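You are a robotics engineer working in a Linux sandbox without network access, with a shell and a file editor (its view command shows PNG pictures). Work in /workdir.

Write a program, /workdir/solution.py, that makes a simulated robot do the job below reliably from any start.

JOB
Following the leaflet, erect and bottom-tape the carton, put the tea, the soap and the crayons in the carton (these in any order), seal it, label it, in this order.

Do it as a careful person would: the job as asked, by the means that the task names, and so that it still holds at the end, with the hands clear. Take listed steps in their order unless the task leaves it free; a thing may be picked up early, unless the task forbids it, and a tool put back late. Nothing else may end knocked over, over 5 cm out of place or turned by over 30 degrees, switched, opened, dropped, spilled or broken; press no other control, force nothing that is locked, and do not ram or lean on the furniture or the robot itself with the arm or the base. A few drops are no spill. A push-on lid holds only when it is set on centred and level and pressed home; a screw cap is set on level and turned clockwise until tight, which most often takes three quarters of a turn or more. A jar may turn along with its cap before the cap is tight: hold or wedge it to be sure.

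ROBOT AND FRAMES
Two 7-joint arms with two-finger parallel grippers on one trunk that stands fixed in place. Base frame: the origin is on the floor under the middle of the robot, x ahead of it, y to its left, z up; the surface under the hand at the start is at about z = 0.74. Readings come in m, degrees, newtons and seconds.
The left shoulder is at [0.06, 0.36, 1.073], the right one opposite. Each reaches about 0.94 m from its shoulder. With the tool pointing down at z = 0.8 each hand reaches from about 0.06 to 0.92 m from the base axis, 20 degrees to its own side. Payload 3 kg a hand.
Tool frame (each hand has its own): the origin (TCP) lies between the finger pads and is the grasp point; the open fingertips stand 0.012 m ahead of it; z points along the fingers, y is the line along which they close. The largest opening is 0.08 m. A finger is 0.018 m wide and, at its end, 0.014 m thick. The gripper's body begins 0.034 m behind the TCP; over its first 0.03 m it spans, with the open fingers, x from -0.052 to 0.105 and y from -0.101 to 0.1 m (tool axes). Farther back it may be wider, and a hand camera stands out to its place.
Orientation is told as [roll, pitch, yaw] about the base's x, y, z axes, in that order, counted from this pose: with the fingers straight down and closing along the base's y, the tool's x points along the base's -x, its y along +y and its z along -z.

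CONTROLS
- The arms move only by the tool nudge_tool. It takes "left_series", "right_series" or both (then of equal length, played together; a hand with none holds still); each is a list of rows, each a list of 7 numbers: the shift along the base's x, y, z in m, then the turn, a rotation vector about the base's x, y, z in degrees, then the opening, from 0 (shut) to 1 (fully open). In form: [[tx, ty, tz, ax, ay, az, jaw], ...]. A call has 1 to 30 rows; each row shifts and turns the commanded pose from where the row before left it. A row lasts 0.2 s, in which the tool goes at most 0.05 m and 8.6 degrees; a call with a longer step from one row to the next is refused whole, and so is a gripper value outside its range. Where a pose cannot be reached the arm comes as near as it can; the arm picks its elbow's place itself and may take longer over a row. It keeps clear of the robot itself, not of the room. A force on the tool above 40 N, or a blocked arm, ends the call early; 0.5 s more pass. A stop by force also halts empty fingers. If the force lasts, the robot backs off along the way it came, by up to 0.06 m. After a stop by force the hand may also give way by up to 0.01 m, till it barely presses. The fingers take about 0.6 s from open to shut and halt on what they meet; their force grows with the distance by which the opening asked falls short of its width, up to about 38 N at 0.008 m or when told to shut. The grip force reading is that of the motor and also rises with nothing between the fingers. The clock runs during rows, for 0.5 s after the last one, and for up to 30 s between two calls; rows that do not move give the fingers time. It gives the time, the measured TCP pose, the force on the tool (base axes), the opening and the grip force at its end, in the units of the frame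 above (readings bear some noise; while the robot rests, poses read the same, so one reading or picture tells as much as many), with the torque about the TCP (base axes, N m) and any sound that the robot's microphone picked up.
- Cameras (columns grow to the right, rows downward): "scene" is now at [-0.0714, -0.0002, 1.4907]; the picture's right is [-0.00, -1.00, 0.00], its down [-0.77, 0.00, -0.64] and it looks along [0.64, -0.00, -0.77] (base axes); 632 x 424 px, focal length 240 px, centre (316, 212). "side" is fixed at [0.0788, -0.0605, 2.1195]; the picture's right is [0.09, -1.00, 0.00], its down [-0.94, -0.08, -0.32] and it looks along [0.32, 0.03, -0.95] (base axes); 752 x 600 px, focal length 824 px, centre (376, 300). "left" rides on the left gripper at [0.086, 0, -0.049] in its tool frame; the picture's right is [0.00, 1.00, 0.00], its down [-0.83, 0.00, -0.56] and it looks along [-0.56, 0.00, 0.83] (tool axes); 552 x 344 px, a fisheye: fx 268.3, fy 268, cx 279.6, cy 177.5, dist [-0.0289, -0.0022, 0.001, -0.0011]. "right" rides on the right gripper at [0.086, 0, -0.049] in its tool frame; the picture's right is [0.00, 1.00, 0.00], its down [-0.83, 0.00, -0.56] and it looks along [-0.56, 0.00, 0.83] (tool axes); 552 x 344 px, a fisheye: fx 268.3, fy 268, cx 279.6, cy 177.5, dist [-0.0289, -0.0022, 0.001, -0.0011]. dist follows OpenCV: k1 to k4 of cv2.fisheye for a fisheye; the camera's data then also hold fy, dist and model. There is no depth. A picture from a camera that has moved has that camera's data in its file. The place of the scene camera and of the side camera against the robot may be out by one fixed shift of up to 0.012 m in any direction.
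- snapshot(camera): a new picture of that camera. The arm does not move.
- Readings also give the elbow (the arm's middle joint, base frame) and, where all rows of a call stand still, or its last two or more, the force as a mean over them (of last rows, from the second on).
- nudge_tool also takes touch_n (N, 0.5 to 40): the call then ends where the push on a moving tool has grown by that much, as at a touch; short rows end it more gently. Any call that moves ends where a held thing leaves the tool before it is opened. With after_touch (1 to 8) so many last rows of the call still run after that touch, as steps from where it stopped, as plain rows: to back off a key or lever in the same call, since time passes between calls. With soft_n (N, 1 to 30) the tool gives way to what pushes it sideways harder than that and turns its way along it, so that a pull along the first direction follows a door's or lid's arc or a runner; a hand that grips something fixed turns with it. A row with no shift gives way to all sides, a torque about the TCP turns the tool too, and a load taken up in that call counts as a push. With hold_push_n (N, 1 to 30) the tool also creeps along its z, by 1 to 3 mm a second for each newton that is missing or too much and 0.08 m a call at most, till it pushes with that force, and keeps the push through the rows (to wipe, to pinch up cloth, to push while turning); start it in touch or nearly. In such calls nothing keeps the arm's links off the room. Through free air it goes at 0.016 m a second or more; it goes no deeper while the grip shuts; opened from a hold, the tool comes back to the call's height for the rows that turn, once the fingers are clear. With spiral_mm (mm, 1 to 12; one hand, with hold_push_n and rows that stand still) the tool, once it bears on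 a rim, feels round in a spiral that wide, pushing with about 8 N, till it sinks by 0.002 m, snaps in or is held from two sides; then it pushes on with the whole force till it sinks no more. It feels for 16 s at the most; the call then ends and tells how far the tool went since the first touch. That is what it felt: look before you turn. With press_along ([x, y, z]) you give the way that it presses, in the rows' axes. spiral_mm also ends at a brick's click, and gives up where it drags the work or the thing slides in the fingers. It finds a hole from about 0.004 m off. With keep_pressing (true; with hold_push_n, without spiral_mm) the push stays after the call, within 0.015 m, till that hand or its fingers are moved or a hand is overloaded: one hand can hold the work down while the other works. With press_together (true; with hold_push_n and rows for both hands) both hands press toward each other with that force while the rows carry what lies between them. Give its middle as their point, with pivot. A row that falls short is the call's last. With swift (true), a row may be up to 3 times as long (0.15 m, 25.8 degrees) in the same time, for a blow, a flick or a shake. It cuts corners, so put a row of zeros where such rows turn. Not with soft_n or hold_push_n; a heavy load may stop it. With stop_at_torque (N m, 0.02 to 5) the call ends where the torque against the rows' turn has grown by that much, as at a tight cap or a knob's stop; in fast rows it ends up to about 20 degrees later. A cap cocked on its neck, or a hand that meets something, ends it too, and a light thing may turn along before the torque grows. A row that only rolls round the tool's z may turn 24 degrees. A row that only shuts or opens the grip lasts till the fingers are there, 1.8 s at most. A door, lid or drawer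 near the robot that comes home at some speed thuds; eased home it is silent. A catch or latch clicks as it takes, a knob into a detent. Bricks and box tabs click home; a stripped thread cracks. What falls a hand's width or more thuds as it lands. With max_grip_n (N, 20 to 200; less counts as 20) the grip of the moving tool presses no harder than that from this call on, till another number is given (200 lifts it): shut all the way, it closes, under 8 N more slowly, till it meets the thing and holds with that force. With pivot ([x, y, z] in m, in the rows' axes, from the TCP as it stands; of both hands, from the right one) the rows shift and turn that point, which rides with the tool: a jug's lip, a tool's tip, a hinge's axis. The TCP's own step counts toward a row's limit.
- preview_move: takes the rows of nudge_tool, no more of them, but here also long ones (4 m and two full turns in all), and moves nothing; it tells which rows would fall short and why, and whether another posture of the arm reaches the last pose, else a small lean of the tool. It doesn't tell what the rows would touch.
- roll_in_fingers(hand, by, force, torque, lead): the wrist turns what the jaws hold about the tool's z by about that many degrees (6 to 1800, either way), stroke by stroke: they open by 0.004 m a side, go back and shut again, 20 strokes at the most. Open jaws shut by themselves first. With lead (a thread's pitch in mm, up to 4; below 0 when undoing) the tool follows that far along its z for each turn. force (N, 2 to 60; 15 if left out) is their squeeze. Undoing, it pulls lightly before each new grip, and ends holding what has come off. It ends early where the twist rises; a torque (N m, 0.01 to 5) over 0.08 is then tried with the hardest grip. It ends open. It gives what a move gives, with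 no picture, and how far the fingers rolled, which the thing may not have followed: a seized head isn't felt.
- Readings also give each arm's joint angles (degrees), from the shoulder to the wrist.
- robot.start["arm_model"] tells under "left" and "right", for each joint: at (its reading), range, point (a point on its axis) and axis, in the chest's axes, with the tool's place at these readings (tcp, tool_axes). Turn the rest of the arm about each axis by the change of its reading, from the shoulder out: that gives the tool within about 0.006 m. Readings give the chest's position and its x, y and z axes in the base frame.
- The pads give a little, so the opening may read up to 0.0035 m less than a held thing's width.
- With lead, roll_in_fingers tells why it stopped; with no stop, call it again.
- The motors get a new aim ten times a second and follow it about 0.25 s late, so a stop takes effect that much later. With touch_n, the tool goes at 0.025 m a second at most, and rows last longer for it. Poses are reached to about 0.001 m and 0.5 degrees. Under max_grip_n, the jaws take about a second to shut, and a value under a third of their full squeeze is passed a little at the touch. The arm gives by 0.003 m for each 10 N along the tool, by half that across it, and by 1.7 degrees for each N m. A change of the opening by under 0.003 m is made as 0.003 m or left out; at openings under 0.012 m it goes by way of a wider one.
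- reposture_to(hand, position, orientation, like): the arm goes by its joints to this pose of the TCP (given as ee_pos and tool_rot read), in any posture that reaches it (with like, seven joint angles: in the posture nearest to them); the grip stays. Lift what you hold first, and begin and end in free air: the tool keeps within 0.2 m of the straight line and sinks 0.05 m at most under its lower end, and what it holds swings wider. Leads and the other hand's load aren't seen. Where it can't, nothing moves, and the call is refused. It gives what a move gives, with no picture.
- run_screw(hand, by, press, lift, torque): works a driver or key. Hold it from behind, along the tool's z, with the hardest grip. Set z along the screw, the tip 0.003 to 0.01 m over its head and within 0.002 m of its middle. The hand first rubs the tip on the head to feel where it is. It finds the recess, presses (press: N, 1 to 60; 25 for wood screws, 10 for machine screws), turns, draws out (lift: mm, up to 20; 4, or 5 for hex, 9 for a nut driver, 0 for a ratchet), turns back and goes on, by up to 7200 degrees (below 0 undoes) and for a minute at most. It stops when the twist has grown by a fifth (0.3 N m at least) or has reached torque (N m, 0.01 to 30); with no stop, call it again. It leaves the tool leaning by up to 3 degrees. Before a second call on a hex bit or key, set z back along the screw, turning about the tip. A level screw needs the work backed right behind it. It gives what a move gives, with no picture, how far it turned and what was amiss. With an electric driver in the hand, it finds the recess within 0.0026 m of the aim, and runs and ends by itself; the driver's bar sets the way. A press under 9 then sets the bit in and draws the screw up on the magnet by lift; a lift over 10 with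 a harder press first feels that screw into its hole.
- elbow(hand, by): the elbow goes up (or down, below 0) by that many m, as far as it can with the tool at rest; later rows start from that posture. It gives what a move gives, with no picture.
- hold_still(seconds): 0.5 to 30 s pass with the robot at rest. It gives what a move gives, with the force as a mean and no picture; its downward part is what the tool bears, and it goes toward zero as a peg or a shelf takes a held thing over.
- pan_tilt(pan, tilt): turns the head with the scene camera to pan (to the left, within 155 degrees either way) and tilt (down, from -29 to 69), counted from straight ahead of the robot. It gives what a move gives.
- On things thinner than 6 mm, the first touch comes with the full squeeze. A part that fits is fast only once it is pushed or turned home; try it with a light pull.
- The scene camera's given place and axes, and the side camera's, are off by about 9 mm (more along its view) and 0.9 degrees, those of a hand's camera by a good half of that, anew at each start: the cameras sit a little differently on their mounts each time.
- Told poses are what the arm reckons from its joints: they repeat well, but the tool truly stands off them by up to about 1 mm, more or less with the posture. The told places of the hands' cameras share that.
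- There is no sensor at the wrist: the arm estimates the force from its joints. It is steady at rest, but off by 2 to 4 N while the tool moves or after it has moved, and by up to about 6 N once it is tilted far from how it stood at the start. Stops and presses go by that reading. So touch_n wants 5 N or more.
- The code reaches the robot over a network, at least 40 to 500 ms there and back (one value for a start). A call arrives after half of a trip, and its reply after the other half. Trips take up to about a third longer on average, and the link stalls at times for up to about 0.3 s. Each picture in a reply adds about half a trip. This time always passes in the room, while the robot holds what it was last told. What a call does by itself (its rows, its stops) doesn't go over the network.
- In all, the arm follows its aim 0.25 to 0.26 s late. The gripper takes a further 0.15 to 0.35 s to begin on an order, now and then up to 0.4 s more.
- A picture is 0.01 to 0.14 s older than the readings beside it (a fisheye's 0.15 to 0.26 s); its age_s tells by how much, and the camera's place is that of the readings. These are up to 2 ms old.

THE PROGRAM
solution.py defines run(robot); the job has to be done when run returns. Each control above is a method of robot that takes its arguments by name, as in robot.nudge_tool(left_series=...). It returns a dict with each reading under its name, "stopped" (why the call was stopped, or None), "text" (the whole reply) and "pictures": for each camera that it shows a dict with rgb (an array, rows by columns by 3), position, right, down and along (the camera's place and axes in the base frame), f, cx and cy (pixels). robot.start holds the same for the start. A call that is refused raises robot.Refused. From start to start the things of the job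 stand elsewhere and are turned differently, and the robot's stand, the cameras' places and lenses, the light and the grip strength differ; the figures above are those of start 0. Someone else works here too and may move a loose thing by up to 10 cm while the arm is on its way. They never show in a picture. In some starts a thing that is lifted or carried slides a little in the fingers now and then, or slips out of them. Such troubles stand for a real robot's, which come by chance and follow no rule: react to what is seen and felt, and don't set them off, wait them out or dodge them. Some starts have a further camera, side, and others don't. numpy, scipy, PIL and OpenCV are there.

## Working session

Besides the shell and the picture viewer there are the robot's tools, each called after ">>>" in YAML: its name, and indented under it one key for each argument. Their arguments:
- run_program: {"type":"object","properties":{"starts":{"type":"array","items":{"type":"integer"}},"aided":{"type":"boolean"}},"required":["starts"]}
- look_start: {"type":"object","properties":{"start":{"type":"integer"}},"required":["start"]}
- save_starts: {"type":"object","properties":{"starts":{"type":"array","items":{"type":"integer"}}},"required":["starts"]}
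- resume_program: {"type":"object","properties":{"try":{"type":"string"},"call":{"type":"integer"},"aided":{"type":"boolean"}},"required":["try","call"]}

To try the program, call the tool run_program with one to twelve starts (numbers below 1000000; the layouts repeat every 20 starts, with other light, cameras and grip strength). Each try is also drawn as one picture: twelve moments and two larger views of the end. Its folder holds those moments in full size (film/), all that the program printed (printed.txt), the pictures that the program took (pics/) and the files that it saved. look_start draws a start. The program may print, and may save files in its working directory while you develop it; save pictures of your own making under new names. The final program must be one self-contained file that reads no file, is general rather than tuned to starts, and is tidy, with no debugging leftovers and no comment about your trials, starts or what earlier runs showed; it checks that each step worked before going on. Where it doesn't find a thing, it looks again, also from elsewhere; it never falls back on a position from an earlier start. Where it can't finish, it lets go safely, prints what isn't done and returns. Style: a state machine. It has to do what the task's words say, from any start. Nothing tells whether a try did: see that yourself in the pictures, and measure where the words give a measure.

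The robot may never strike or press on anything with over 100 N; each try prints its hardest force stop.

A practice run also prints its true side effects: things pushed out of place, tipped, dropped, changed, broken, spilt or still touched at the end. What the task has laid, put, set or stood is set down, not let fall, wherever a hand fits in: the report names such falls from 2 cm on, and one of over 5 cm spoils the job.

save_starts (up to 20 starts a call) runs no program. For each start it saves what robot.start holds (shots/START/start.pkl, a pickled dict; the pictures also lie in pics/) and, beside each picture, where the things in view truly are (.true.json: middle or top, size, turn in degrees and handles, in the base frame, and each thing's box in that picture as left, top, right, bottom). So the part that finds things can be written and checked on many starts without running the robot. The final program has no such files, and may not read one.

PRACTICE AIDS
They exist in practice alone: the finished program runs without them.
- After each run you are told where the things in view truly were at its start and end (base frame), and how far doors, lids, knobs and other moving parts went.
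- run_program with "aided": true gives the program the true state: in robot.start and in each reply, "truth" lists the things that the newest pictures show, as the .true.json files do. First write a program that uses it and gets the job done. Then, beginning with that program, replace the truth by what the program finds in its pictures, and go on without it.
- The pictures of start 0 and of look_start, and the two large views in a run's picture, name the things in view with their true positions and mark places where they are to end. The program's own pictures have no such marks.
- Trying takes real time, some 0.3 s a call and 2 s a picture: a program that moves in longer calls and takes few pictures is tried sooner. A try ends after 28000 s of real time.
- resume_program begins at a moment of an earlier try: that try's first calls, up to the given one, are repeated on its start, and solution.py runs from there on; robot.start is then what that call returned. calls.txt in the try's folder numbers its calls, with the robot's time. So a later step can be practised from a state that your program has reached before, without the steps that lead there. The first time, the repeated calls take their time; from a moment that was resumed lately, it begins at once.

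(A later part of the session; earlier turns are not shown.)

```bash
cd /workdir && cat src/d_job.py; cat B; cat L
```

```text
# ---------------------------------------------------------------------------- the job

class Job:
    """The state machine. Each state is a method that returns the name of the next one."""

    def __init__(self, robot):
        self.arms = Arms(robot)
        self.eyes = Eyes(robot, self.arms)
        self.layout = self.flat = self.carton = self.gun_home = None
        self.state, self.visits = 'survey', Counter()

    def run(self):
        while self.state:
            self.state = getattr(self, self.state)()

    def look_at_carton(self, hands=HANDS, **expected):
        self.carton = self.eyes.carton(self.carton._replace(**expected), hands)
        return self.carton.box

    # ---- getting ready

    def survey(self):
        self.eyes.calibrate()
        self.layout, self.flat = self.eyes.survey()
        self.layout.choose_places(self.flat)
        return 'make_room'

    def make_room(self):
        for name in self.layout.in_the_way():
            self.put_aside(name)
        return 'lay_out'

    def put_aside(self, name):
        arms, layout = self.arms, self.layout
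        layout.goods[name] = self.eyes.good(name, layout.goods[name])
        styles = [(off, tilt, -0.004, roll) for roll in (0, 10, -10, 20, -20) for off, tilt in ((0, 0), (0.015, 25))]
        pose, spot, _ = layout.best_grip(name, layout.goods[name], styles)
        goal = layout.free_place(name)
        self.take_good(name, pose)
        upright = turn(spot.a * np.degrees(np.arcsin(-pose.R[2, 1])))
        held = Pose(goal.world(spot.local(pose.p)), goal.axes @ spot.axes.T @ upright @ pose.R)
        arms.move('right', Pose(pose.p, pose.R).raised(0.1), held.raised(0.1), held.raised(0.015))
        arms.move('right', held.raised(0.001), step=0.01)
        arms.grip('right', pose.jaw)
        arms.move('right', held.raised(0.1))
        layout.goods[name] = goal

    def take_good(self, name, pose):
        self.arms.move('right', pose.raised(0.12), pose.raised(0.03))
        self.arms.move('right', pose, step=0.015)
        if abs(self.arms.grip('right', 0.0) - GOODS[name][1]) > 0.006:
            raise Trouble(f'the {name} is not between the fingers')

    # ---- erecting the carton

    def lay_out(self):
        """Slides the flat carton under the left fingertips to where it is opened, its bottom flaps toward the robot."""
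        goal = self.layout.stand.moved(by=-90)
        self.flat = flat = self.eyes.flat(self.flat)
        if flat.near(goal, 0.025, 8):
            return 'stand_up'
        there = Spot(goal.x, goal.y, flat.heading)
        offset = -wrap(goal.heading - flat.heading) / 2 - 20 - flat.heading
        way = [flat] + [there.toward(goal, share) for share in np.linspace(0, 1, 7)]
        way = [touching(spot(up=0.005), leaning(level(spot.heading + offset), 0), 1.0) for spot in way]
        self.arms.park('right')
        self.arms.travel(left=way[0].raised(0.025))
        self.arms.move('left', way[0], step=0.005)
        self.arms.move('left', *way, step=0.02)
        self.arms.move('left', way[-1].raised(0.05))
        self.flat = goal
        return 'lay_out'

    def stand_up(self):
        """Lifts a bottom flap, stands the carton up by it and swings it open once, after which it stands by itself."""
        arms, flat, stand = self.arms, self.flat, self.layout.stand
        arms.travel(left=pinning(flat, 0.025), right=lifting_flap(flat, 3, 0.082).raised(0.02))
        arms.go([pinning(flat, 0.002)], [lifting_flap(flat, 3, 0.082)], step=0.005)
        arms.move('right', *[lifting_flap(flat, a, 0.066) for a in (3, 12, 25, 40, 55)],
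                  lifting_flap(flat, 65, 0.064), lifting_flap(flat, 65, 0.042), step=0.006)
        grip = arms.aim['right']._replace(p=flat(0.049, -0.049 - 0.047 * cos(65), 0.01 + 0.047 * sin(65)), jaw=0.0)
        arms.move('right', grip, step=0.008)
        if not 0.0015 < arms.grip('right', 0.0) < 0.006:
            raise Trouble('the bottom flap is not between the fingers')
        pushing, holding = opening(stand, 3)
        ready = pushing.shifted(0.02 * stand.a)
        arms.move('left', arms.aim['left'].raised(0.05), ready.shifted(0.1 * stand.n))
        arms.move('right', Pose(grip.p + 0.08 * UP + 0.03 * flat.n, lifting_flap(flat, 0, 0).R), holding.raised(0.015), step=0.02)
        arms.move('right', holding.raised(0.015), holding.raised(0.015), holding, step=0.005)
        arms.move('left', ready, step=0.02)
        arms.go(*zip(*[opening(stand, skew) for skew in np.linspace(3, 90, 10)]), step=0.008)
        arms.wait(2)
        arms.go(*zip(*[opening(stand, skew) for skew in np.linspace(90, 35, 6)]), step=0.008)
        arms.grip('right', 0.5)
        arms.go([arms.aim['left'].shifted(0.08 * stand.n)], [arms.aim['right'].raised(0.07)])
        self.carton = Carton(stand.moved(by=72), 36, (0, 0, 0, 0), 'bottom')
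        return 'square'

    def square(self):
        """Pushes the sharp corners together well past square, so that the tube springs back to square."""
        box, skew = self.look_at_carton(), self.carton.skew
        if skew > 84:
            return 'place_tube'
        self.arms.travel(**dict(zip(HANDS, squeezing(box, skew, skew, 0.03))))
        self.arms.go(*zip(*[squeezing(box, skew, angle) for angle in np.linspace(skew, 132, 10)]), step=0.008)
        self.arms.wait(2)
        self.arms.go(*zip(*[squeezing(box, skew, angle) for angle in np.linspace(132, 60, 6)]), step=0.008)
        line = heading_of(LENGTH * box.a + WIDTH * level(box.heading + skew))
        self.carton = self.carton._replace(box=Spot(box.x, box.y, line - 35), skew=89)
        return 'square'

    def place_tube(self):
        """Takes the tube by its front flap to the work place."""
        arms, (box, skew, *_), work = self.arms, self.carton, self.layout.work
        if box.near(work, 0.015, 5):
            return 'spread'
        way = [holding_front_flap(box.toward(work, share), skew) for share in np.linspace(0, 1, 10)]
        arms.park('right')
        arms.travel(left=way[0].opened(0.6))
        if arms.grip('left', 0.0) < 0.0015:
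            raise Trouble('the front flap is not between the fingers')
        arms.move('left', *[pose.raised(0.002) for pose in way], way[-1], step=0.02)
        arms.grip('left', 0.4)
        self.look_at_carton(box=work)
        return 'place_tube'

    # ---- shutting an end

    def spread(self):
        """Bends the long flaps outward, clear of the short ones; at the top so far that the hand can reach in."""
        arms, box, rim = self.arms, self.carton.box, RIM[self.carton.end]
        most, rest = (80, 38) if self.carton.end == 'bottom' else (115, 67)

        def both(angles):
            return [[spreading(box, rim, side, angle) for angle in angles] for side in (1, -1)]

        arms.travel(**{h: way[0] for h, way in zip(HANDS, both([-12]))})
        arms.go(*both(np.linspace(0, most, 14)))
        arms.wait(1 if self.carton.end == 'bottom' else 4)
        arms.go(*both(np.linspace(most, rest - 20, 5)))
        self.look_at_carton(flaps=(0, 0, -rest, -rest))
        if max(self.carton.flaps[2:]) > 15 - rest:
            return 'spread'
        return 'fold_ends' if self.carton.end == 'bottom' else 'pack'

    def fold_ends(self):
        """Folds a short flap in by pressing on its edge, which pins the light carton to the table meanwhile."""
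        box, rim = self.carton.box, RIM[self.carton.end]
        standing = [i for i in (0, 1) if self.carton.flaps[i] < 40]
        if not standing:
            return 'fold_sides'
        flaps, end = list(self.carton.flaps), 2 * standing[0] - 1
        angles = np.linspace(flaps[standing[0]], 90, 10)
        way = [folding_end(box, rim, end, angle, np.interp(angle, (20, 60), (0.068, 0.074))) for angle in angles]
        self.arms.travel(left=Arms.PARK['left'], right=way[0].raised(0.015))
        self.arms.move('right', *way, step=0.004)
        self.arms.move('right', *[folding_end(box, rim, end, angle, 0.059, 0.013) for angle in (100, 110)], step=0.008)
        self.arms.move('right', *[folding_end(box, rim, end, angle, 0.075) for angle in range(90, 39, -10)], step=0.015)
        flaps[standing[0]] = 54
        self.look_at_carton(flaps=tuple(flaps))
        return 'fold_ends'

    def fold_sides(self):
        """Folds the long flaps over the short ones, which are held down for it, and creases them."""
        arms, box, rim = self.arms, self.carton.box, RIM[self.carton.end]
        starts = {h: max(angle - 15, -80) for h, angle in zip(HANDS, self.carton.flaps[2:])}
        arms.travel(left=beside_flap(box, rim, 1, starts['left']), right=holding_ends(box, rim, -0.06))
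        arms.move('right', holding_ends(box, rim, 0.02), step=0.01)
        for hand, side in SIDE.items():
            if hand == 'right':
                arms.travel(right=beside_flap(box, rim, side, starts[hand]))
            way = [folding_side(box, rim, side, angle) for angle in np.linspace(starts[hand], 90, 14)]
            arms.move(hand, *way, way[-1].raised(-0.007), step=0.008)
        arms.wait(8)
        arms.go(*[[folding_side(box, rim, side, angle) for angle in (75, 60, 45, 30, 10)] for side in (1, -1)])
        self.look_at_carton(flaps=(88, 88, 52, 52))
        return 'take_gun'

    def gun_way(self):
        """From over the gun's place to beside the carton. The gun is rolled on edge first, where its weight cannot twist it."""
        box, lying = self.carton.box, gripping_gun(self.layout.gun, 44)
        on_edge, hanging = taping(box.moved(left=0.16), RIM['bottom'], ((0.14, 0.2, 165), (0.0, 0.1, 100)))
        return [lying.at_height(0.2), on_edge._replace(p=(lying.at_height(0.38).p + on_edge.p) / 2), hanging]

    def take_gun(self):
        self.layout.gun = gun = self.eyes.gun(self.layout.gun)
        pose = gripping_gun(gun).opened(0.55)
        behind = pose.shifted(-0.012 * gun.a)
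        self.arms.move('left', behind.raised(0.12), behind.raised(0.04))
        self.arms.move('left', behind, pose, step=0.01)
        if abs(self.arms.grip('left', 0.0) - 0.022) > 0.004:
            raise Trouble("the gun's handle is not between the fingers")
        self.eyes.gun_in_hand()
        self.arms.move('left', *[gripping_gun(gun, rolled) for rolled in range(4, 45, 4)], exact=False)
        self.eyes.gun_in_hand()
        self.arms.move('left', *self.gun_way(), step=0.025, exact=False)
        return 'tape'

    def tape(self):
        """Runs the gun up the near wall, along the seam and down the far wall, while the right hand holds the carton."""
        arms, box, rim = self.arms, self.look_at_carton(['right']), RIM[self.carton.end]
        arms.travel(right=holding_seam(box, rim, -0.06))
        arms.press('right', holding_seam(box, rim, 0), 25)
        arms.move('left', *taping(box, rim, TAPE_START, self.eyes.gun_in_hand()), step=0.025)
        arms.move('left', *taping(box, rim, TAPE_NEAR, self.eyes.gun_in_hand()), step=0.005)
        clear = holding_lid(box, rim, -0.05)
        arms.move('right', arms.aim['right'].raised(0.02), arms.aim['right'].raised(0.04).shifted(-0.14 * box.n),
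                  clear.shifted(0.06 * box.a - 0.12 * box.n))
        arms.move('left', *taping(box, rim, TAPE_TOP, self.eyes.gun_in_hand()), step=0.008)
        arms.move('right', clear)
        arms.press('right', holding_lid(box, rim, 0), 20)
        arms.move('left', *taping(box, rim, TAPE_FAR, self.eyes.gun_in_hand()), step=0.005)
        arms.move('left', *taping(box, rim, TAPE_CUT, self.eyes.gun_in_hand()), step=0.005)
        arms.move('left', *taping(box, rim, TAPE_END, self.eyes.gun_in_hand()), step=0.02)
        arms.move('right', clear)
        self.carton = self.carton._replace(flaps=(90, 90, 90, 90))
        return 'return_gun'

    def return_gun(self):
        arms, pose = self.arms, gripping_gun(self.layout.gun)
        arms.move('left', *self.gun_way()[::-1], pose.raised(0.06), step=0.025, exact=False)
        arms.move('left', pose, step=0.008)
        arms.grip('left', 0.55)
        arms.move('left', pose.shifted(-0.012 * self.layout.gun.a))
        self.look_at_carton()
        return 'turn_over' if self.carton.end == 'bottom' else 'take_label'

    # ---- turning it upright and packing it

    def turn_over(self):
        """Clamps the carton between the open fingertips of both hands and turns it end over end."""
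        arms, box, work = self.arms, self.carton.box, self.layout.work

        def both(*stages):
            return [[clamping(box.toward(work, stage[0] / 180), side, *stage) for stage in stages] for side in (1, -1)]

        arms.travel(**{h: way[0] for h, way in zip(HANDS, both((0, 0.02)))})
        arms.go(*both((0, -0.005)), step=0.005)
        arms.go(*both(*[(turned, -0.005, 0.008) for turned in np.linspace(0, 180, 30)]))
        arms.go(*both((180, -0.005)), step=0.004)
        arms.go(*both((180, 0.025)), step=0.01)
        self.look_at_carton(box=work, skew=180 - self.carton.skew, flaps=(0, 0, 0, 0), end='top')
        return 'spread'

    def pack(self):
        arms, layout = self.arms, self.layout
        if not layout.goods:
            return 'fold_ends'
        name = next(iter(layout.goods))
        style = PACKING[name]
        layout.goods[name] = self.eyes.good(name, layout.goods[name])
        pose, _, room = layout.best_grip(name, layout.goods[name], [style[:3]])
        if room < 0.003:
            self.put_aside(name)
            return 'pack'
        self.take_good(name, pose)
        arms.park('left')
        box = self.carton.box
        down = Pose(box(style.ahead, 0, 0.068), leaning(level(box.heading + style.yaw), 0))
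        arms.move('right', arms.aim['right'].at_height(0.26), down.at_height(0.26), down.raised(0.035))
        arms.move('right', down, step=0.006)
        arms.grip('right', 0.8)
        arms.move('right', down.at_height(0.26))
        del layout.goods[name]
        self.look_at_carton()
        return 'pack'

    # ---- labelling

    def take_label(self):
        """Pinches the end of the label that stands out of the feeder and peels it off."""
        arms, top = self.arms, FEEDER[2]
        arms.park('left')
        self.layout.label = label = self.eyes.label(self.layout.label)
        ready = holding_label(label, -0.08, top + 0.007, 0.5)
        arms.move('right', ready.raised(0.15), ready)
        arms.move('right', holding_label(label, -0.044, top + 0.007), holding_label(label, -0.043, top + 0.016), step=0.006)
        arms.grip('right', 0.0)
        arms.move('right', holding_label(label, -0.04, top + 0.09), step=0.005)
        arms.move('right', holding_label(label, -0.04, top + 0.15))
        return 'stick_label'

    def stick_label(self):
        """Sets the label's free end on the front flap, pins it there, lets go and dabs it down all over."""
        arms, lid = self.arms, RIM['top'] + CARD
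        label = self.carton.box.moved(left=WIDTH / 4 - 0.001)
        start = laying_label(label, lid, 0)
        arms.move('right', start.raised(0.05), start.raised(0.015))
        arms.travel(left=pressing_label(label, 0.04, 0.14, lid + 0.04))
        arms.move('right', start, laying_label(label, lid, 0.02), step=0.004)
        arms.move('left', pressing_label(label, 0.04, 0, lid + 0.03), step=0.02)
        arms.go([pressing_label(label, 0.04, 0, lid - 0.005)], [laying_label(label, lid, 0.04)], step=0.004)
        arms.grip('right', 0.3)
        arms.move('right', arms.aim['right'].shifted(-0.04 * label.a), step=0.004)
        arms.move('right', arms.aim['right'].shifted(-0.12 * label.n + 0.03 * UP))
        for left in (0, -0.02, 0.02):
            arms.move('left', *[pressing_label(label, ahead, left, lid + height)
                                for ahead in np.linspace(0.04, -0.04, 5) for height in (0.02, 0.002, -0.005, -0.005, 0.02)], step=0.012)
        self.look_at_carton()
        arms.park()
        return None


def run(robot):
    Job(robot).run()
#!/usr/bin/env python3
"""B [truth] [stop=a,b] [resume=RUN@CALL] [extra=file] | B final"""
import sys, glob, pickle
a = dict((x.split('=') + [''])[:2] for x in sys.argv[1:])
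s = '\n\n\n'.join(open(f).read().strip('\n') for f in sorted(glob.glob('/workdir/src/*.py'))) + '\n'
if 'final' not in a:
    res = None
    if 'resume' in a:
        r, c = a['resume'].split('@'); st = pickle.load(open(glob.glob(f'/workdir/runs/{int(r.split("_")[0]):03d}_start{(r+"_*").split("_")[1]}/states.pkl')[0], 'rb'))[int(c)]
        if 'state' in a: st[0]['state'] = a['state']
        res = (int(c), pickle.dumps(st))
    s += f"\nTRUTH = {'truth' in a}; STOP = {a.get('stop', '').split(',')}; RESUME = {res!r}\n"
    s += open('/workdir/dev/h_log.py').read() + open('/workdir/dev/h_truth.py').read()
    if 'extra' in a: s += open(a['extra']).read()
open('/workdir/solution.py', 'w').write(s); compile(s, 'solution.py', 'exec')
#!/bin/bash
# L [run-glob] [from-call] : log without joint angles (Q=1 keeps them)
d=$(ls -d /workdir/runs/${1:-*}* | sort -V | tail -1); echo $d
awk -v f=${2:-0} -v t=${3:-9999} '/^[0-9]+ /{n=$1} n>=f && n<=t' $d/log.txt | grep -v '^  File\|^    \|^Trace' | sed -E "s/ nudge//; $( [ -z "$Q" ] && echo 's/ q[-0-9,]+//g')" | cut -c1-190
```

```bash
cd /workdir && cat dev/h_log.py dev/h_truth.py dev/x2.py dev/rec.py dev/cam.py dev/mont.py dev/truth.py
```

```text
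# ==== dev harness: log + record
import sys as _sys, pickle as _pickle, traceback as _tb, time as _time
_LOG = open('log.txt', 'w'); _T = {}; _N = [0]; _REC = []
def log(*a): print(*a, file=_LOG, flush=True)
def _where():
    f = _sys._getframe(2)
    while f and not f.f_code.co_qualname.startswith(('Job', 'Eyes')): f = f.f_back
    return f'{f.f_code.co_name}+{f.f_lineno - f.f_code.co_firstlineno}' if f else ''
_call = Arms.call
def _logged(self, control, **k):
    _N[0] += 1
    try: _call(self, control, **k)
    except Exception as e: log(_N[0], control, 'REFUSED', e); raise
    r = self.reading; f = lambda h: ','.join(str(int(round(v))) for v in r[h + '_wrist_force'])
    hs = [h for h in HANDS if h + '_series' in k] or HANDS
    log(_N[0], _where(), control[:5], f"t{r['time_s']:.0f}", *[f"{h[0].upper()} F{f(h)} w{r[h + '_width'] * 1000:.1f} q" + ','.join(str(int(v)) for v in r[h + '_joint angles']) for h in hs],
        *[l[:150] for l in r['text'].splitlines() if l.startswith('heard') or 'out of reach' in l], r['stopped'] or '')
Arms.call = _logged
_picture = Eyes.picture
class _Spy:
    def __init__(s, robot): s.r = robot
    def __getattr__(s, n): return getattr(s.r, n)
    def snapshot(s, camera):
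        _N[0] += 1; r = s.r.snapshot(camera=camera); r['pictures'][camera].update(call=_N[0], camera=camera)
        for t in _things(r): _T[t['name']] = dict(t, call=_N[0])
        return r
def _things(r):
    t = r.get('truth') or []
    return t['things'] if isinstance(t, dict) else t
def _plain(v):
    if isinstance(v, Spot): return ('Spot', v.x, v.y, v.heading)
    if isinstance(v, Carton): return ('Carton', *map(_plain, v))
    if isinstance(v, Layout): return ('Layout', {k: _plain(x) for k, x in vars(v).items()})
    if isinstance(v, Block): return ('Block', _plain(v.spot), v.size, v.slope)
    if isinstance(v, Pose): return ('Pose', *v)
    if type(v) is dict: return {k: _plain(x) for k, x in v.items()}
    if type(v) in (list, tuple): return type(v)(map(_plain, v))
    return v
def _rich(v):
    if type(v) is tuple and v and isinstance(v[0], str) and v[0] in ('Spot', 'Carton', 'Block', 'Pose'): return globals()[v[0]](*map(_rich, v[1:]))
    if type(v) is tuple and v and isinstance(v[0], str) and v[0] == 'Layout':
        L = Layout.__new__(Layout); vars(L).update(_rich(v[1])); return L
    if type(v) is dict: return {k: _rich(x) for k, x in v.items()}
    if type(v) in (list, tuple): return type(v)(map(_rich, v))
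    return v
_STATES = {}
def _enter(job, name):
    log(f'== {name} @{_N[0]}')
    _STATES[_N[0]] = ({k: _plain(v) for k, v in vars(job).items() if k not in ('arms', 'eyes')} | {'state': name}, _plain(job.arms.aim),
                      {k: _plain(v) for k, v in vars(job.eyes).items() if k not in ('arms', 'robot')})
    _STATES[_N[0]] = _pickle.loads(_pickle.dumps(_STATES[_N[0]]))
    _pickle.dump(_STATES, open('states.pkl', 'wb'))
def _wrap_state(name):
    inner = getattr(Job, name)
    def outer(self, *a, **k):
        if self.state == name and not a: 
            _enter(self, name)
            if name in STOP and _N[0] > _N0[0] or sum(s[0]['state'] == name for s in _STATES.values()) > 9: raise SystemExit
        return inner(self, *a, **k)
    setattr(Job, name, outer)
_N0 = [0]
def run(robot):
    for n, v in list(vars(Job).items()):
        if callable(v) and not n.startswith('_') and n != 'run': _wrap_state(n)
    for t in _things(robot.start): _T[t['name']] = dict(t, call=0)
    job = Job(_Spy(robot)); t0 = _time.time()
    if RESUME:
        _N[0] = _N0[0] = RESUME[0]; j, aim, e = _rich(_pickle.loads(RESUME[1])); vars(job).update(j); vars(job.eyes).update(e); job.arms.aim = aim
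    try: job.run()
    except SystemExit: print('stopped at', job.state)
    except Exception: log(_tb.format_exc()); print(_N[0], job.state, _tb.format_exc().splitlines()[-1][:200])
    log('real', round(_time.time() - t0), 'cpu', round(_time.process_time()))


# ==== dev harness: truth instead of vision
def _true_carton(T, end):
    w = {k: np.array(T[f'carton {k} wall']['centre']) for k in ('left', 'right', 'back') if f'carton {k} wall' in T}
    k = next(iter(w)); t = T[f'carton {k} wall']; th = t['now'] if k != 'back' else 180 - t['now']; yc = -unit(np.array(t['axis']))
    if 'left' in w and 'right' in w: xc = unit(w['right'] - w['left'])
    else:
        n = [n for n in T if n.startswith(('carton front', 'carton back')) and 'flap' in n][0]
        xc = unit(np.array(T[n]['axis'])) * (1 if ('back' in n) == ('bottom' in n) else -1)
    zc = np.cross(xc, yc); s = cos(th) * xc + sin(th) * zc
    m = np.mean([w[k] + {'left': 0.1 * xc, 'right': -0.1 * xc, 'back': -0.07 * s}[k] for k in w], 0)
    names = ('right', 'left', 'front', 'back') if end == 'bottom' else ('left', 'right', 'front', 'back')
    return Carton(Spot(m[0], m[1], heading_of(-xc if end == 'bottom' else xc)), th if end == 'bottom' else 180 - th,
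                  tuple(T.get(f'carton {n} {end} flap', {}).get('now') for n in names), end)
def _true(kind, T, *a):
    S = lambda n, d=0: Spot(*T[n]['centre'][:2], T[n]['yaw'] + d)
    if kind == 'carton': return _true_carton(T, a[-1].end)
    if kind == 'good': return S(a[0], 90)
    if kind == 'gun': return S('red tape gun')
    if kind == 'slip':
        g = T['red tape gun']; c, h = ((np.array(v) - a[0].p) @ a[0].R for v in (g['centre'], g['handles'][0]))
        p = np.degrees(np.arctan2(c[2] - h[2], c[0] - h[0])); return tuple(round(float(v), 4) for v in (c[0] + GUN_GRIP[0] * cos(p), c[2] + GUN_GRIP[0] * sin(p), p))
    if kind == 'label': return S('return waybill', 90)
    if kind == 'flat':
        if 'carton left wall' in T and 'carton back wall' in T:
            l, b = (np.array(T[f'carton {k} wall']['centre']) for k in ('left', 'back')); return Spot(*b[:2], heading_of(b - l)).moved(-0.069)
        return Spot(*T['carton inside']['top'][:2], T['carton inside']['yaw']).moved(0.071, 0.044)
def _table_from_scene(p):
    xs = np.arange(0.15, 1.25, 0.005); ys = np.arange(-0.8, 0.9, 0.005)
    P = np.stack(list(np.meshgrid(xs, ys, indexing='ij')) + [np.full((len(xs), len(ys)), 0.74)], -1); d = P - p['position']
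    uv = (np.stack([d @ p['right'], d @ p['down']], -1) / (d @ p['along'])[..., None] * p['f'] + (p['cx'], p['cy'])).astype(np.float32)
    im = cv2.remap(cv2.GaussianBlur(p['rgb'], (0, 0), 0.7), uv[..., 0], uv[..., 1], 1).astype(float) + 1
    L = np.log(im); c = np.stack([L[..., 0] - L[..., 1], L[..., 2] - L[..., 1], L[..., 1] * 0.12], -1)
    s = c[60:130, 100:290].reshape(-1, 3)[::7]; s = s[s[:, 1] < -0.04]
    ref = s[np.argmax((np.linalg.norm(s[:, None] - s[None], axis=2) < 0.02).sum(1))]
    m = cv2.morphologyEx((np.linalg.norm(c - ref, axis=2) < 0.05).astype(np.uint8), cv2.MORPH_OPEN, np.ones((4, 4)))
    n, lab, st, _ = cv2.connectedComponentsWithStats(m); keep = [k for k in range(1, n) if st[k, 4] > 300 and (lab[60:130, 100:290] == k).any()]
    h = cv2.boxPoints(cv2.minAreaRect(P[np.isin(lab, keep)][:, :2].astype(np.float32))).astype(float)
    return h if cv2.contourArea(h.astype(np.float32), True) > 0 else h[::-1]
def _record(kind, pics, args, T, result=None):
    _REC.append(dict(kind=kind, pics=[{k: v for k, v in p.items() if k != 'rgb'} for p in pics], args=_plain(args), T=dict(T), result=_plain(result)))
    _pickle.dump(_REC, open('rec.pkl', 'wb'))
def _stub(kind):
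    def fit(self, pics, *a):
        fresh = lambda: {n: t for n, t in _T.items() if t['call'] >= pics[0]['call']}
        for cam in (None, 'scene', 'side'):
            if cam and (cam == 'scene' or 'side' in self.robot.start.get('pictures', {})): self.robot.snapshot(cam)
            try: r = _true(kind, fresh(), *a)
            except (KeyError, StopIteration, IndexError): continue
            if kind != 'carton' or None not in r.flaps: break
        if kind == 'carton': r = r._replace(flaps=tuple(g if f is None else f for f, g in zip(r.flaps, a[-1].flaps)))
        _record(kind, pics, a, fresh()); log('   see', kind, *a[:-1], tuple(r) if kind == 'carton' else r); return r
    return fit
_LEAF = {(0.69, -0.245): (0.865, 0.2, 0), (0.541, -0.24): (0.765, 0.065, 2.0), (0.513, -0.205): (0.79, 0.12, -12), (0.565, -0.19): (0.88, 0.16, 2), (0.602, -0.144): (0.89, 0.19, 1), (0.615, -0.24): (0.91, 0.16, 2), (0.505, -0.139): (0.81, 0.11, -2), (0.566, -0.345): (0.82, 0.0, 0), (0.538, -0.064): (0.83, 0.19, -16), (0.655, -0.103): (0.84, 0.09, 0), (0.665, -0.24): (0.95, 0.05, 3), (0.586, -0.089): (0.829, 0.289, -18.0), (0.664, -0.109): (0.92, 0.25, -11), (0.59, -0.257): (0.84, 0.02, 0), (0.583, -0.201): (0.808, 0.236, 7.0), (0.504, -0.304): (0.907, 0.011, 8.0), (0.507, -0.213): (0.722, 0.163, -6.0), (0.632, -0.262): (0.806, 0.083, -7.0), (0.496, -0.146): (0.8, 0.15, 9)}
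def _find_all(self, pics):
    _record('all', pics, (), _T); S = lambda n, d=0: Spot(*_T[n]['centre'][:2], _T[n]['yaw'] + d)
    return Layout(_table_from_scene(self.robot.start['pictures']['scene']), S('leaflet', 90) if 'leaflet' in _T else Spot(*_LEAF[tuple(_T['return waybill']['centre'][:2])]), S('return waybill', 90), S('red tape gun'), {n: S(n, 90) for n in GOODS}), _true('flat', _T)
if TRUTH:
    for _k in 'flat carton good gun label slip'.split(): setattr(Eyes, 'fit_' + _k, _stub(_k))
    Eyes.find_all = _find_all
    Eyes.fit_mounts = lambda self, views: _record('mounts', sum(views, []), (), _T)
def _x(self):
    arms, box, rim = self.arms, self.carton.box, RIM[self.carton.end]
    for h in HANDS: arms.aim[h] = arms.aim[h]._replace(p=arms.pose(h).p)
    def car(): self.eyes.robot.snapshot('scene'); log('   >', _true_carton(_T, 'bottom'))
    arms.travel(right=holding_seam(box, rim, -0.06))
    arms.press('right', holding_seam(box, rim, 0.004), 25); car()
    slip = (0.002, 0.0035, 0.5)
    arms.move('left', *taping(box, rim, TAPE_START, slip), step=0.025)
    def to(*w):
        arms.move('left', *taping(box, rim, w, slip, 22), step=0.006); r = arms.reading
        log('   >', w[-1], np.round(arms.force('left') @ box.axes, 1), np.round(arms.force('right') @ box.axes, 1), r['left_width'], np.round((arms.pose('left').p - arms.aim['left'].p) @ box.axes * 1000, 1), [l for l in r['text'].splitlines() if l.startswith('heard')])
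    to(TAPE_NEAR[0]); to(TAPE_NEAR[1]); to(TAPE_NEAR[2]); to(*TAPE_NEAR[3:]); slip = self.eyes.gun_in_hand()
    clear = holding_lid(box, rim, -0.05)
    arms.move('right', arms.aim['right'].raised(0.02), arms.aim['right'].raised(0.04).shifted(-0.14 * box.n), clear.shifted(0.06 * box.a - 0.12 * box.n))
    for w in TAPE_TOP: to(w)
    arms.move('right', clear); arms.press('right', holding_lid(box, rim, 0.004), 20); car()
    to(*TAPE_FAR[:3]); slip = self.eyes.gun_in_hand()
    for t in (0, 0.25, 0.5, 0.75, 1): to((0.114, -0.008, 32, -t))
    for z in (-0.02, -0.035, -0.047): to((0.114, z, 34, -1))
    self.eyes.gun_in_hand()
    for x, a in ((0.114, 40), (0.114, 45), (0.114, 50), (0.115, 55), (0.117, 60)): to((x, -0.047, a, -1))
    for w in TAPE_END: to(w)
    self.eyes.gun_in_hand(); car()
Job.tape = _x
import pickle, glob, json, numpy as np, cv2
from PIL import Image
def records(run, kind=None):
    """records of a run with their pictures loaded"""
    out = []
    for d in sorted(glob.glob(f'/workdir/runs/{run}')):
        try: R = pickle.load(open(d + '/rec.pkl', 'rb'))
        except FileNotFoundError: continue
        files = {c: [(f, np.array(json.load(open(f))['position'])) for f in sorted(glob.glob(d + f'/pics/*_{c}.json'), key=lambda f: int(f.split('/')[-1].split('_')[0])) if "/000_" not in f] for c in ('left', 'right', 'scene')}
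        at = {c: 0 for c in files}; seen = {}
        for r in R:
            for p in r['pics']:
                c = p['camera']
                if p['call'] not in seen:
                    while np.abs(files[c][at[c]][1] - p.get('told', p)['position']).max() > 1e-3: at[c] += 1
                    seen[p['call']] = files[c][at[c]][0][:-4] + 'png'; at[c] += 1
                p['file'] = seen[p['call']]
            r['run'] = d.split('/')[-1]
            if kind in (None, r['kind']):
                for p in r['pics']:
                    p['rgb'] = np.array(Image.open(p['file']).convert('RGB'))
                    for k in ('position', 'right', 'down', 'along', 'dist'): p[k] = np.array(p.get(k, 0))
                out.append(r)
    return out
import numpy as np, cv2, json
from PIL import Image
def load(f):
    f=f.replace('.png','')
    p=json.load(open(f+'.json')); p={k:(np.array(v) if isinstance(v,list) else v) for k,v in p.items()}
    p['rgb']=np.array(Image.open(f+'.png').convert('RGB')); return p
def project(p,X):
    d=np.asarray(X,float)-p['position']; x,y,z=d@p['right'],d@p['down'],d@p['along']
    if p.get('model')=='fisheye':
        r=np.hypot(x,y)+1e-12; t=np.arctan2(r,z); k=p['dist']; td=t*(1+k[0]*t**2+k[1]*t**4+k[2]*t**6+k[3]*t**8)
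        return np.stack([p['cx']+p['f']*td*x/r,p['cy']+p['fy']*td*y/r],-1)
    return np.stack([p['cx']+p['f']*x/z,p['cy']+p.get('fy',p['f'])*y/z],-1)
def ray(p,uv):
    uv=np.asarray(uv,float); x=(uv[...,0]-p['cx'])/p['f']; y=(uv[...,1]-p['cy'])/p.get('fy',p['f'])
    if p.get('model')=='fisheye':
        td=np.hypot(x,y)+1e-12; t=td.copy(); k=p['dist']
        for _ in range(10): t=td/(1+k[0]*t**2+k[1]*t**4+k[2]*t**6+k[3]*t**8)
        v=np.stack([np.sin(t)*x/td,np.sin(t)*y/td,np.cos(t)],-1)
    else: v=np.stack([x,y,np.ones_like(x)],-1); v/=np.linalg.norm(v,axis=-1,keepdims=True)
    return v@np.stack([p['right'],p['down'],p['along']])
def ortho(p,o,ex,ey,xr,yr,res,grid=0.01):
    xs=np.arange(*xr,res); ys=np.arange(yr[1],yr[0],-res)
    X=np.array(o)+xs[None,:,None]*np.array(ex)+ys[:,None,None]*np.array(ey)
    uv=project(p,X).astype(np.float32); im=cv2.remap(p['rgb'],uv[...,0],uv[...,1],cv2.INTER_CUBIC)
    im=(255*(im/255.)**0.6).astype(np.uint8)
    if grid:
        for gx in np.arange(np.ceil(xr[0]/grid),xr[1]/grid):
            cv2.putText(im,str(int(round(gx*grid*100))),(int((gx*grid-xr[0])/res)-5,10),0,0.35,(255,255,0))
            for gy in np.arange(np.ceil(yr[0]/grid),yr[1]/grid):
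                cv2.circle(im,(int((gx*grid-xr[0])/res),int((yr[1]-gy*grid)/res)),1,(0,255,255),-1)
        for gy in np.arange(np.ceil(yr[0]/grid),yr[1]/grid): cv2.putText(im,str(int(round(gy*grid*100))),(0,int((yr[1]-gy*grid)/res)+4),0,0.35,(255,255,0))
    return im
def tri(obs):
    A=np.zeros((3,3)); b=np.zeros(3)
    for p,uv in obs:
        d=ray(p,uv); M=np.eye(3)-np.outer(d,d); A+=M; b+=M@p['position']
    return np.linalg.solve(A,b)
def show(ims,cols=1):
    w=max(i.shape[1] for i in ims); h=max(i.shape[0] for i in ims)
    W=np.zeros((h*((len(ims)+cols-1)//cols),w*cols,3),np.uint8)
    for k,i in enumerate(ims): W[(k//cols)*h:(k//cols)*h+i.shape[0],(k%cols)*w:(k%cols)*w+i.shape[1]]=i if i.ndim==3 else i[...,None]
    Image.fromarray(W).save('/tmp/a.png')
def crop(p,u,v,r,s):
    im=p['rgb'][max(0,v-r):v+r,max(0,u-r):u+r]; im=(255*(im/255.)**0.5).astype(np.uint8)
    return cv2.resize(im,None,fx=s,fy=s,interpolation=cv2.INTER_CUBIC)
import sys,glob
from PIL import Image, ImageDraw
# usage: mont.py cols scale files...
cols=int(sys.argv[1]); sc=float(sys.argv[2]); fs=sys.argv[3:]
ims=[Image.open(f).convert('RGB') for f in fs]
ims=[i.resize((int(i.width*sc),int(i.height*sc)),Image.LANCZOS) for i in ims]
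w=max(i.width for i in ims); h=max(i.height for i in ims)
W=Image.new('RGB',(w*cols,h*((len(ims)+cols-1)//cols)))
for k,i in enumerate(ims):
    ImageDraw.Draw(i).text((3,3),'/'.join(fs[k].split('/')[-3:]),fill=(255,255,0))
    W.paste(i,((k%cols)*w,(k//cols)*h))
W.save('/tmp/a.png')
import json, glob, pickle, numpy as np
def things(i):
    T = {}
    for f in glob.glob(f'/workdir/shots/{i}/pics/*.true.json'):
        for t in json.load(open(f))['things']: T[t['name']] = t
    return T
def start(i): return pickle.load(open(f'/workdir/shots/{i}/start.pkl', 'rb'))
```

```bash
cd /workdir && ls runs | tail -15; bash L 054 | tail -30; cat dev/fake.py dev/p1.py
```

```text
041_start10
042_start10
043_start10
044_start10
045_start10
046_start10
047_start10
047_start3
048_start3
049_start3
050_start3
051_start3
052_start3
053_start3
054_start3
158 run+2 t371 L F3,-1,-2 w28.6 
   > (0.114, -0.008, 32, -0.75) [ 3.2  0.5 -2.5] [-3.3 -0.1 18.4] 0.0286 [0.8 0.  2.1] []
159 run+2 t372 L F4,-1,-2 w31.0 
   > (0.114, -0.008, 32, -1) [ 3.8  0.7 -1.5] [-3.4  0.3 18.1] 0.031 [1.1 0.6 1.5] []
160 run+2 t373 L F3,-2,-2 w31.2 heard: rip 
   > (0.114, -0.02, 34, -1) [ 3.8 -0.3 -1.8] [-3.5  0.4 18. ] 0.0312 [1.4 0.8 1.6] ['heard: rip']
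161 run+2 t374 L F2,-2,-2 w31.2 
   > (0.114, -0.035, 34, -1) [ 2.9 -0.5 -1.6] [-3.4  0.4 18.2] 0.0312 [1.2 0.4 2.6] []
162 run+2 t376 L F3,-1,-3 w31.2 heard: rip 
   > (0.114, -0.047, 34, -1) [ 3.  -0.2 -2.9] [-3.7 -0.2 18.3] 0.0312 [1.1 0.6 2.2] ['heard: rip']
   see slip (0.0139, 0.0031, 2.553)
164 run+2 t378 L F2,-1,-2 w31.2 
   > (0.114, -0.047, 40, -1) [ 1.9 -0.1 -1.6] [-3.3 -0.  17.9] 0.0312 [1.1 0.7 1.6] []
165 run+2 t379 L F2,0,-2 w31.2 
   > (0.114, -0.047, 45, -1) [ 1.5  0.4 -2.3] [-3.5 -0.  17.8] 0.0312 [0.7 0.8 1.2] []
166 run+2 t380 L F4,-1,-2 w31.2 heard: snap 
   > (0.114, -0.047, 50, -1) [ 3.7  0.1 -2.4] [-3.9  0.2 18.4] 0.0312 [1.  0.5 2.1] ['heard: snap']
167 run+2 t382 L F3,-1,-1 w31.2 
   > (0.115, -0.047, 55, -1) [ 3.  -0.3 -1.1] [-3.5  0.5 17.8] 0.0312 [1.2 0.6 2.3] []
168 run+2 t383 L F2,-1,0 w31.4 
   > (0.117, -0.047, 60, -1) [ 2.6 -0.3 -0.3] [-3.4  0.1 18. ] 0.0314 [ 1.3 -0.1  2.7] []
169 run+2 t385 L F-2,1,-3 w25.2 
   > (0.119, -0.047, 64, 0) [-2.4 -0.3 -3. ] [-3.3 -0.1 18. ] 0.0252 [-1.3  0.2  2. ] []
170 run+2 t386 L F-2,1,-3 w24.4 
   > (0.135, -0.04, 70, 0) [-2.2  0.5 -2.7] [-3.4  0.2 17.9] 0.0244 [-1.2  0.3  1.3] []
171 run+2 t391 L F-3,0,-3 w22.0 
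   > (0.135, 0.08, 80, 0) [-3.  -0.6 -2.8] [-3.1 -0.1 17.9] 0.022 [-0.4 -0.7  1.6] []
   see slip (0.0061, 0.0035, 4.1332)
   > Carton(box=(0.445, 0.189) heading -20.4, skew=87.3, flaps=(90.0, 90.0, 90.2, 90.3), end='bottom')
real 120 cpu 1
"""kinematic dry run of the job with ideal perception"""
import sys; from p1 import layout, start; import kin as K
exec(''.join(open(f'../src/{n}.py').read() for n in ('a_base','b_eyes','c_plan','d_job')))
class Fake:
    class Refused(Exception): pass
    def __init__(s,i):
        s.start=start(i); s.k={h:K.Kin(s.start,h) for h in HANDS}; s.q={h:s.k[h].q0.copy() for h in HANDS}
        s.c={h:s.k[h].fk(s.q[h])[:2] for h in HANDS}; s.w={h:0.08 for h in HANDS}; s.n=s.rows=s.pics=0; s.out=[]; s.start=s.reply()
    def reply(s):
        r=dict(s.start); r['text']='time'
        for h in HANDS:
            p,R=s.c[h]; r[h+'_ee_pos']=list(p); r[h+'_tool_rot']=list(Rotation.from_matrix(R@DOWN).as_euler('xyz',degrees=True)); r[h+'_joint angles']=list(s.q[h])
            r[h+'_width']=max(s.w[h],{'take_gun':0.022,'make_room':0.05,'pack':0.05}.get(getattr(getattr(s,'job',0),'state',0),0.003))
        return r
    def snapshot(s,camera): s.pics+=1; return s.start
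    def hold_still(s,seconds): return s.reply()
    def reposture_to(s,hand,position,orientation,like): s.q[hand]=s.k[hand].ik(np.array(like,float),*s.c[hand],n=80)[0]; return s.reply()
    def nudge_tool(s,**kw):
        s.n+=1; rows={h:kw[h+'_series'] for h in HANDS if h+'_series' in kw}; g=o=1; err={h:0 for h in HANDS}; J=s.job
        for i in range(len(next(iter(rows.values())))):
            s.rows+=1
            for h in rows:
                r=np.array(rows[h][i]); assert np.linalg.norm(r[:3])<=0.05 and np.linalg.norm(r[3:6])<=8.6 and 0<=r[6]<=1
                s.c[h]=s.c[h][0]+r[:3],turn(r[3:6])@s.c[h][1]; s.w[h]=0.08*r[6]
                q=s.q[h].copy(); q[2]*=0.93
                s.q[h],e=s.k[h].ik(q,*s.c[h]); err[h]=max(err[h],e)
            S=[s.k[h].spheres(s.q[h],s.w[h]) for h in HANDS]; gun=J.state in('tape','return_gun','take_gun')
            if gun and s.w['left']==0: p,R=s.c['left']; S[0]=np.vstack([S[0]]+[[*(p+R@b[:3]),b[3]] for b in np.array([(0.095,0,0,0.02),(0.05,0,0,0.02),(-0.06,0.045,0,0.035),(-0.1,0.045,0,0.035),(-0.081,0,0,0.035),(-0.16,-0.025,0,0.027)])])
            g=min(g,K.gap(*S))
            if J.layout:
                B=J.layout.fixed_blocks()+([] if gun else gun_blocks(J.layout.gun))+([] if J.state in('pack','make_room') else [Block(p,GOODS[n]) for n,p in J.layout.goods.items()])
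                G=[b.gap(np.vstack(S)) for b in B]
                if min(G)<o: o,which=min(G),np.argmin(G)
        f=sys._getframe()
        while f.f_code.co_qualname.startswith(('Fake','Arms')): f=f.f_back
        m=''.join([f' gap{g*1000:.0f}' if g<0.012 else '',f' ob{which}:{o*1000:.0f}' if o<0.008 else '']+[f' {h[0]}err{e*1000:.0f}{np.round(s.q[h]).astype(int) if "-q" in sys.argv else ""}' for h,e in err.items() if e>0.003])
        if m: s.out.append(f'{J.state}/{f.f_code.co_name if f.f_code.co_name!=J.state else ""}+{f.f_lineno-f.f_code.co_firstlineno}{m}')
        return s.reply()
for n in 'flat carton gun good label'.split(): setattr(Eyes,'fit_'+n,lambda s,*a:a[-1])
Eyes.fit_slip=lambda *a:(0,0,0)
Eyes.fit_mounts=lambda s,v:None
for i in [int(a) for a in sys.argv[1:] if a[0]!='-']:
    L,flat,_=layout(i); L.__class__=Layout; Eyes.find_all=lambda s,p:(L,flat)
    f=Fake(i); f.job=Job(f); f.job.run(); print(i,L.work,'stand',L.stand.origin[:2].round(2),f.n,f.rows,f.pics,'\n   ','; '.join(f.out))
import sys,time; from truth import *; import cam
exec(open('../src/a_base.py').read()+open('../src/c_plan.py').read())
def table_from_scene(p):
    xs=np.arange(0.15,1.25,0.005); ys=np.arange(-0.8,0.9,0.005)
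    P=np.stack(list(np.meshgrid(xs,ys,indexing='ij'))+[np.full((len(xs),len(ys)),0.74)],-1)
    uv=cam.project(p,P).astype(np.float32); im=cv2.remap(cv2.GaussianBlur(p['rgb'],(0,0),0.7),uv[...,0],uv[...,1],1).astype(float)+1
    L=np.log(im); c=np.stack([L[...,0]-L[...,1],L[...,2]-L[...,1],L[...,1]*0.12],-1)
    s=c[60:130,100:290].reshape(-1,3)[::7]; s=s[s[:,1]<-0.04]
    ref=s[np.argmax((np.linalg.norm(s[:,None]-s[None],axis=2)<0.02).sum(1))]
    m=cv2.morphologyEx((np.linalg.norm(c-ref,axis=2)<0.05).astype(np.uint8),cv2.MORPH_OPEN,np.ones((4,4)))
    n,lab,st,_=cv2.connectedComponentsWithStats(m); keep=[k for k in range(1,n) if st[k,4]>300 and (lab[60:130,100:290]==k).any()]
    pts=P[np.isin(lab,keep)][:,:2].astype(np.float32); h=cv2.boxPoints(cv2.minAreaRect(pts)).astype(float)
    return h if cv2.contourArea(h.astype(np.float32),True)>0 else h[::-1]
LEAF={0:(0.865,0.2,0),2:(0.79,0.12,-12),3:(0.88,0.16,2),4:(0.89,0.19,1),5:(0.91,0.16,2),6:(0.81,0.11,-2),7:(0.82,0.0,0),8:(0.83,0.19,-16),9:(0.84,0.09,0),10:(0.94,0.22,2),12:(0.95,0.05,3),13:(0.92,0.25,-11),14:(0.84,0.02,0),19:(0.8,0.15,9)}
def layout(i):
    T=things(i); p=cam.load(f'../shots/{i}/pics/000_scene'); S=lambda n,d=0:Spot(*T[n]['centre'][:2],T[n]['yaw']+d)
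    G={0:(0.57,0.45,14),3:(0.55,0.52,14),8:(0.57,0.6,14),11:(0.62,0.66,12),12:(0.63,0.47,8),14:(0.62,0.51,-17),16:(0.62,0.48,16)}
    gun=S('red tape gun') if 'red tape gun' in T else Spot(*G[i])
    c=T['carton inside']; flat=Spot(*c['top'][:2],c['yaw']).moved(0.071,0.044)
    return Layout(table_from_scene(p),S('leaflet',90) if 'leaflet' in T else Spot(*LEAF[i]),S('return waybill',90),gun,{n:S(n,90) for n in GOODS}),flat,p
if __name__=='__main__':
  ims=[]
  for i in range(20):
    L,flat,p=layout(i); t=time.time(); L.choose_work_place(flat); t=time.time()-t
    free,armed,card=L.rehearse(flat,L.work.heading); o=L.work.origin*[1,1,0]; o4=np.r_[o,0]
    st=[float(strain(h,o+q.p,q.R)) for h,q in free+armed]; k=np.argsort(st)[::-1][:3]
    parts=[hand_balls(q)+o4 for _,q in free+armed]+[card+o4]
    gg=lambda bs,ps:(lambda g:f'{min(g)*1000:.0f}@{np.argmin(g)}')([min(b.gap(q) for b in bs) if q is not None else 1 for q in ps])
    res=0.004; im=cam.ortho(p,[0,0,0.74],[0,-1,0],[1,0,0],(-0.75,0.55),(0.2,1.05),res,0).copy(); px=lambda q:(int((0.75-q[1])/res),int((1.05-q[0])/res))
    poly=lambda P,c:cv2.polylines(im,[np.array([px(q) for q in P])],True,c,1); rect=lambda s,l,w,c:poly([s(a*l/2,n*w/2) for a,n in((1,1),(1,-1),(-1,-1),(-1,1))],c)
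    poly(L.table,(0,255,0)); rect(L.work,0.207,0.147,(0,0,255)); rect(L.leaflet.spot,0.193,0.42,(255,0,0)); mv=L.in_the_way(); gr=[]
    for n in mv: s=L.free_place(n); L.goods[n]=s; rect(s,*GOODS[n][:2],(255,0,255))
    for n in list(GOODS): gr.append(round(1000*L.best_grip(n,L.goods[n],[PACKING[n][:3]])[2])); still=L.in_the_way() if n=='tea' else still; del L.goods[n]
    print(i,L.work,'strain',[f'{j}:{st[j]:.2f}' for j in k],'leaf',gg([L.leaflet],parts),'feed',gg(L.fixed_blocks()[1:],parts),'gun',gg(gun_blocks(L.gun),parts[:len(free)]+[None]*len(armed)+parts[-1:]),'edge',round(1000*L.inside_table(sheet(L.work,LENGTH,WIDTH)).min()),[n[0] for n in mv],still,gr,f'{t:.1f}s')
    cv2.putText(im,str(i),(3,205),0,0.6,(255,255,0),2); ims.append(im)
  cam.show(ims,5)
```

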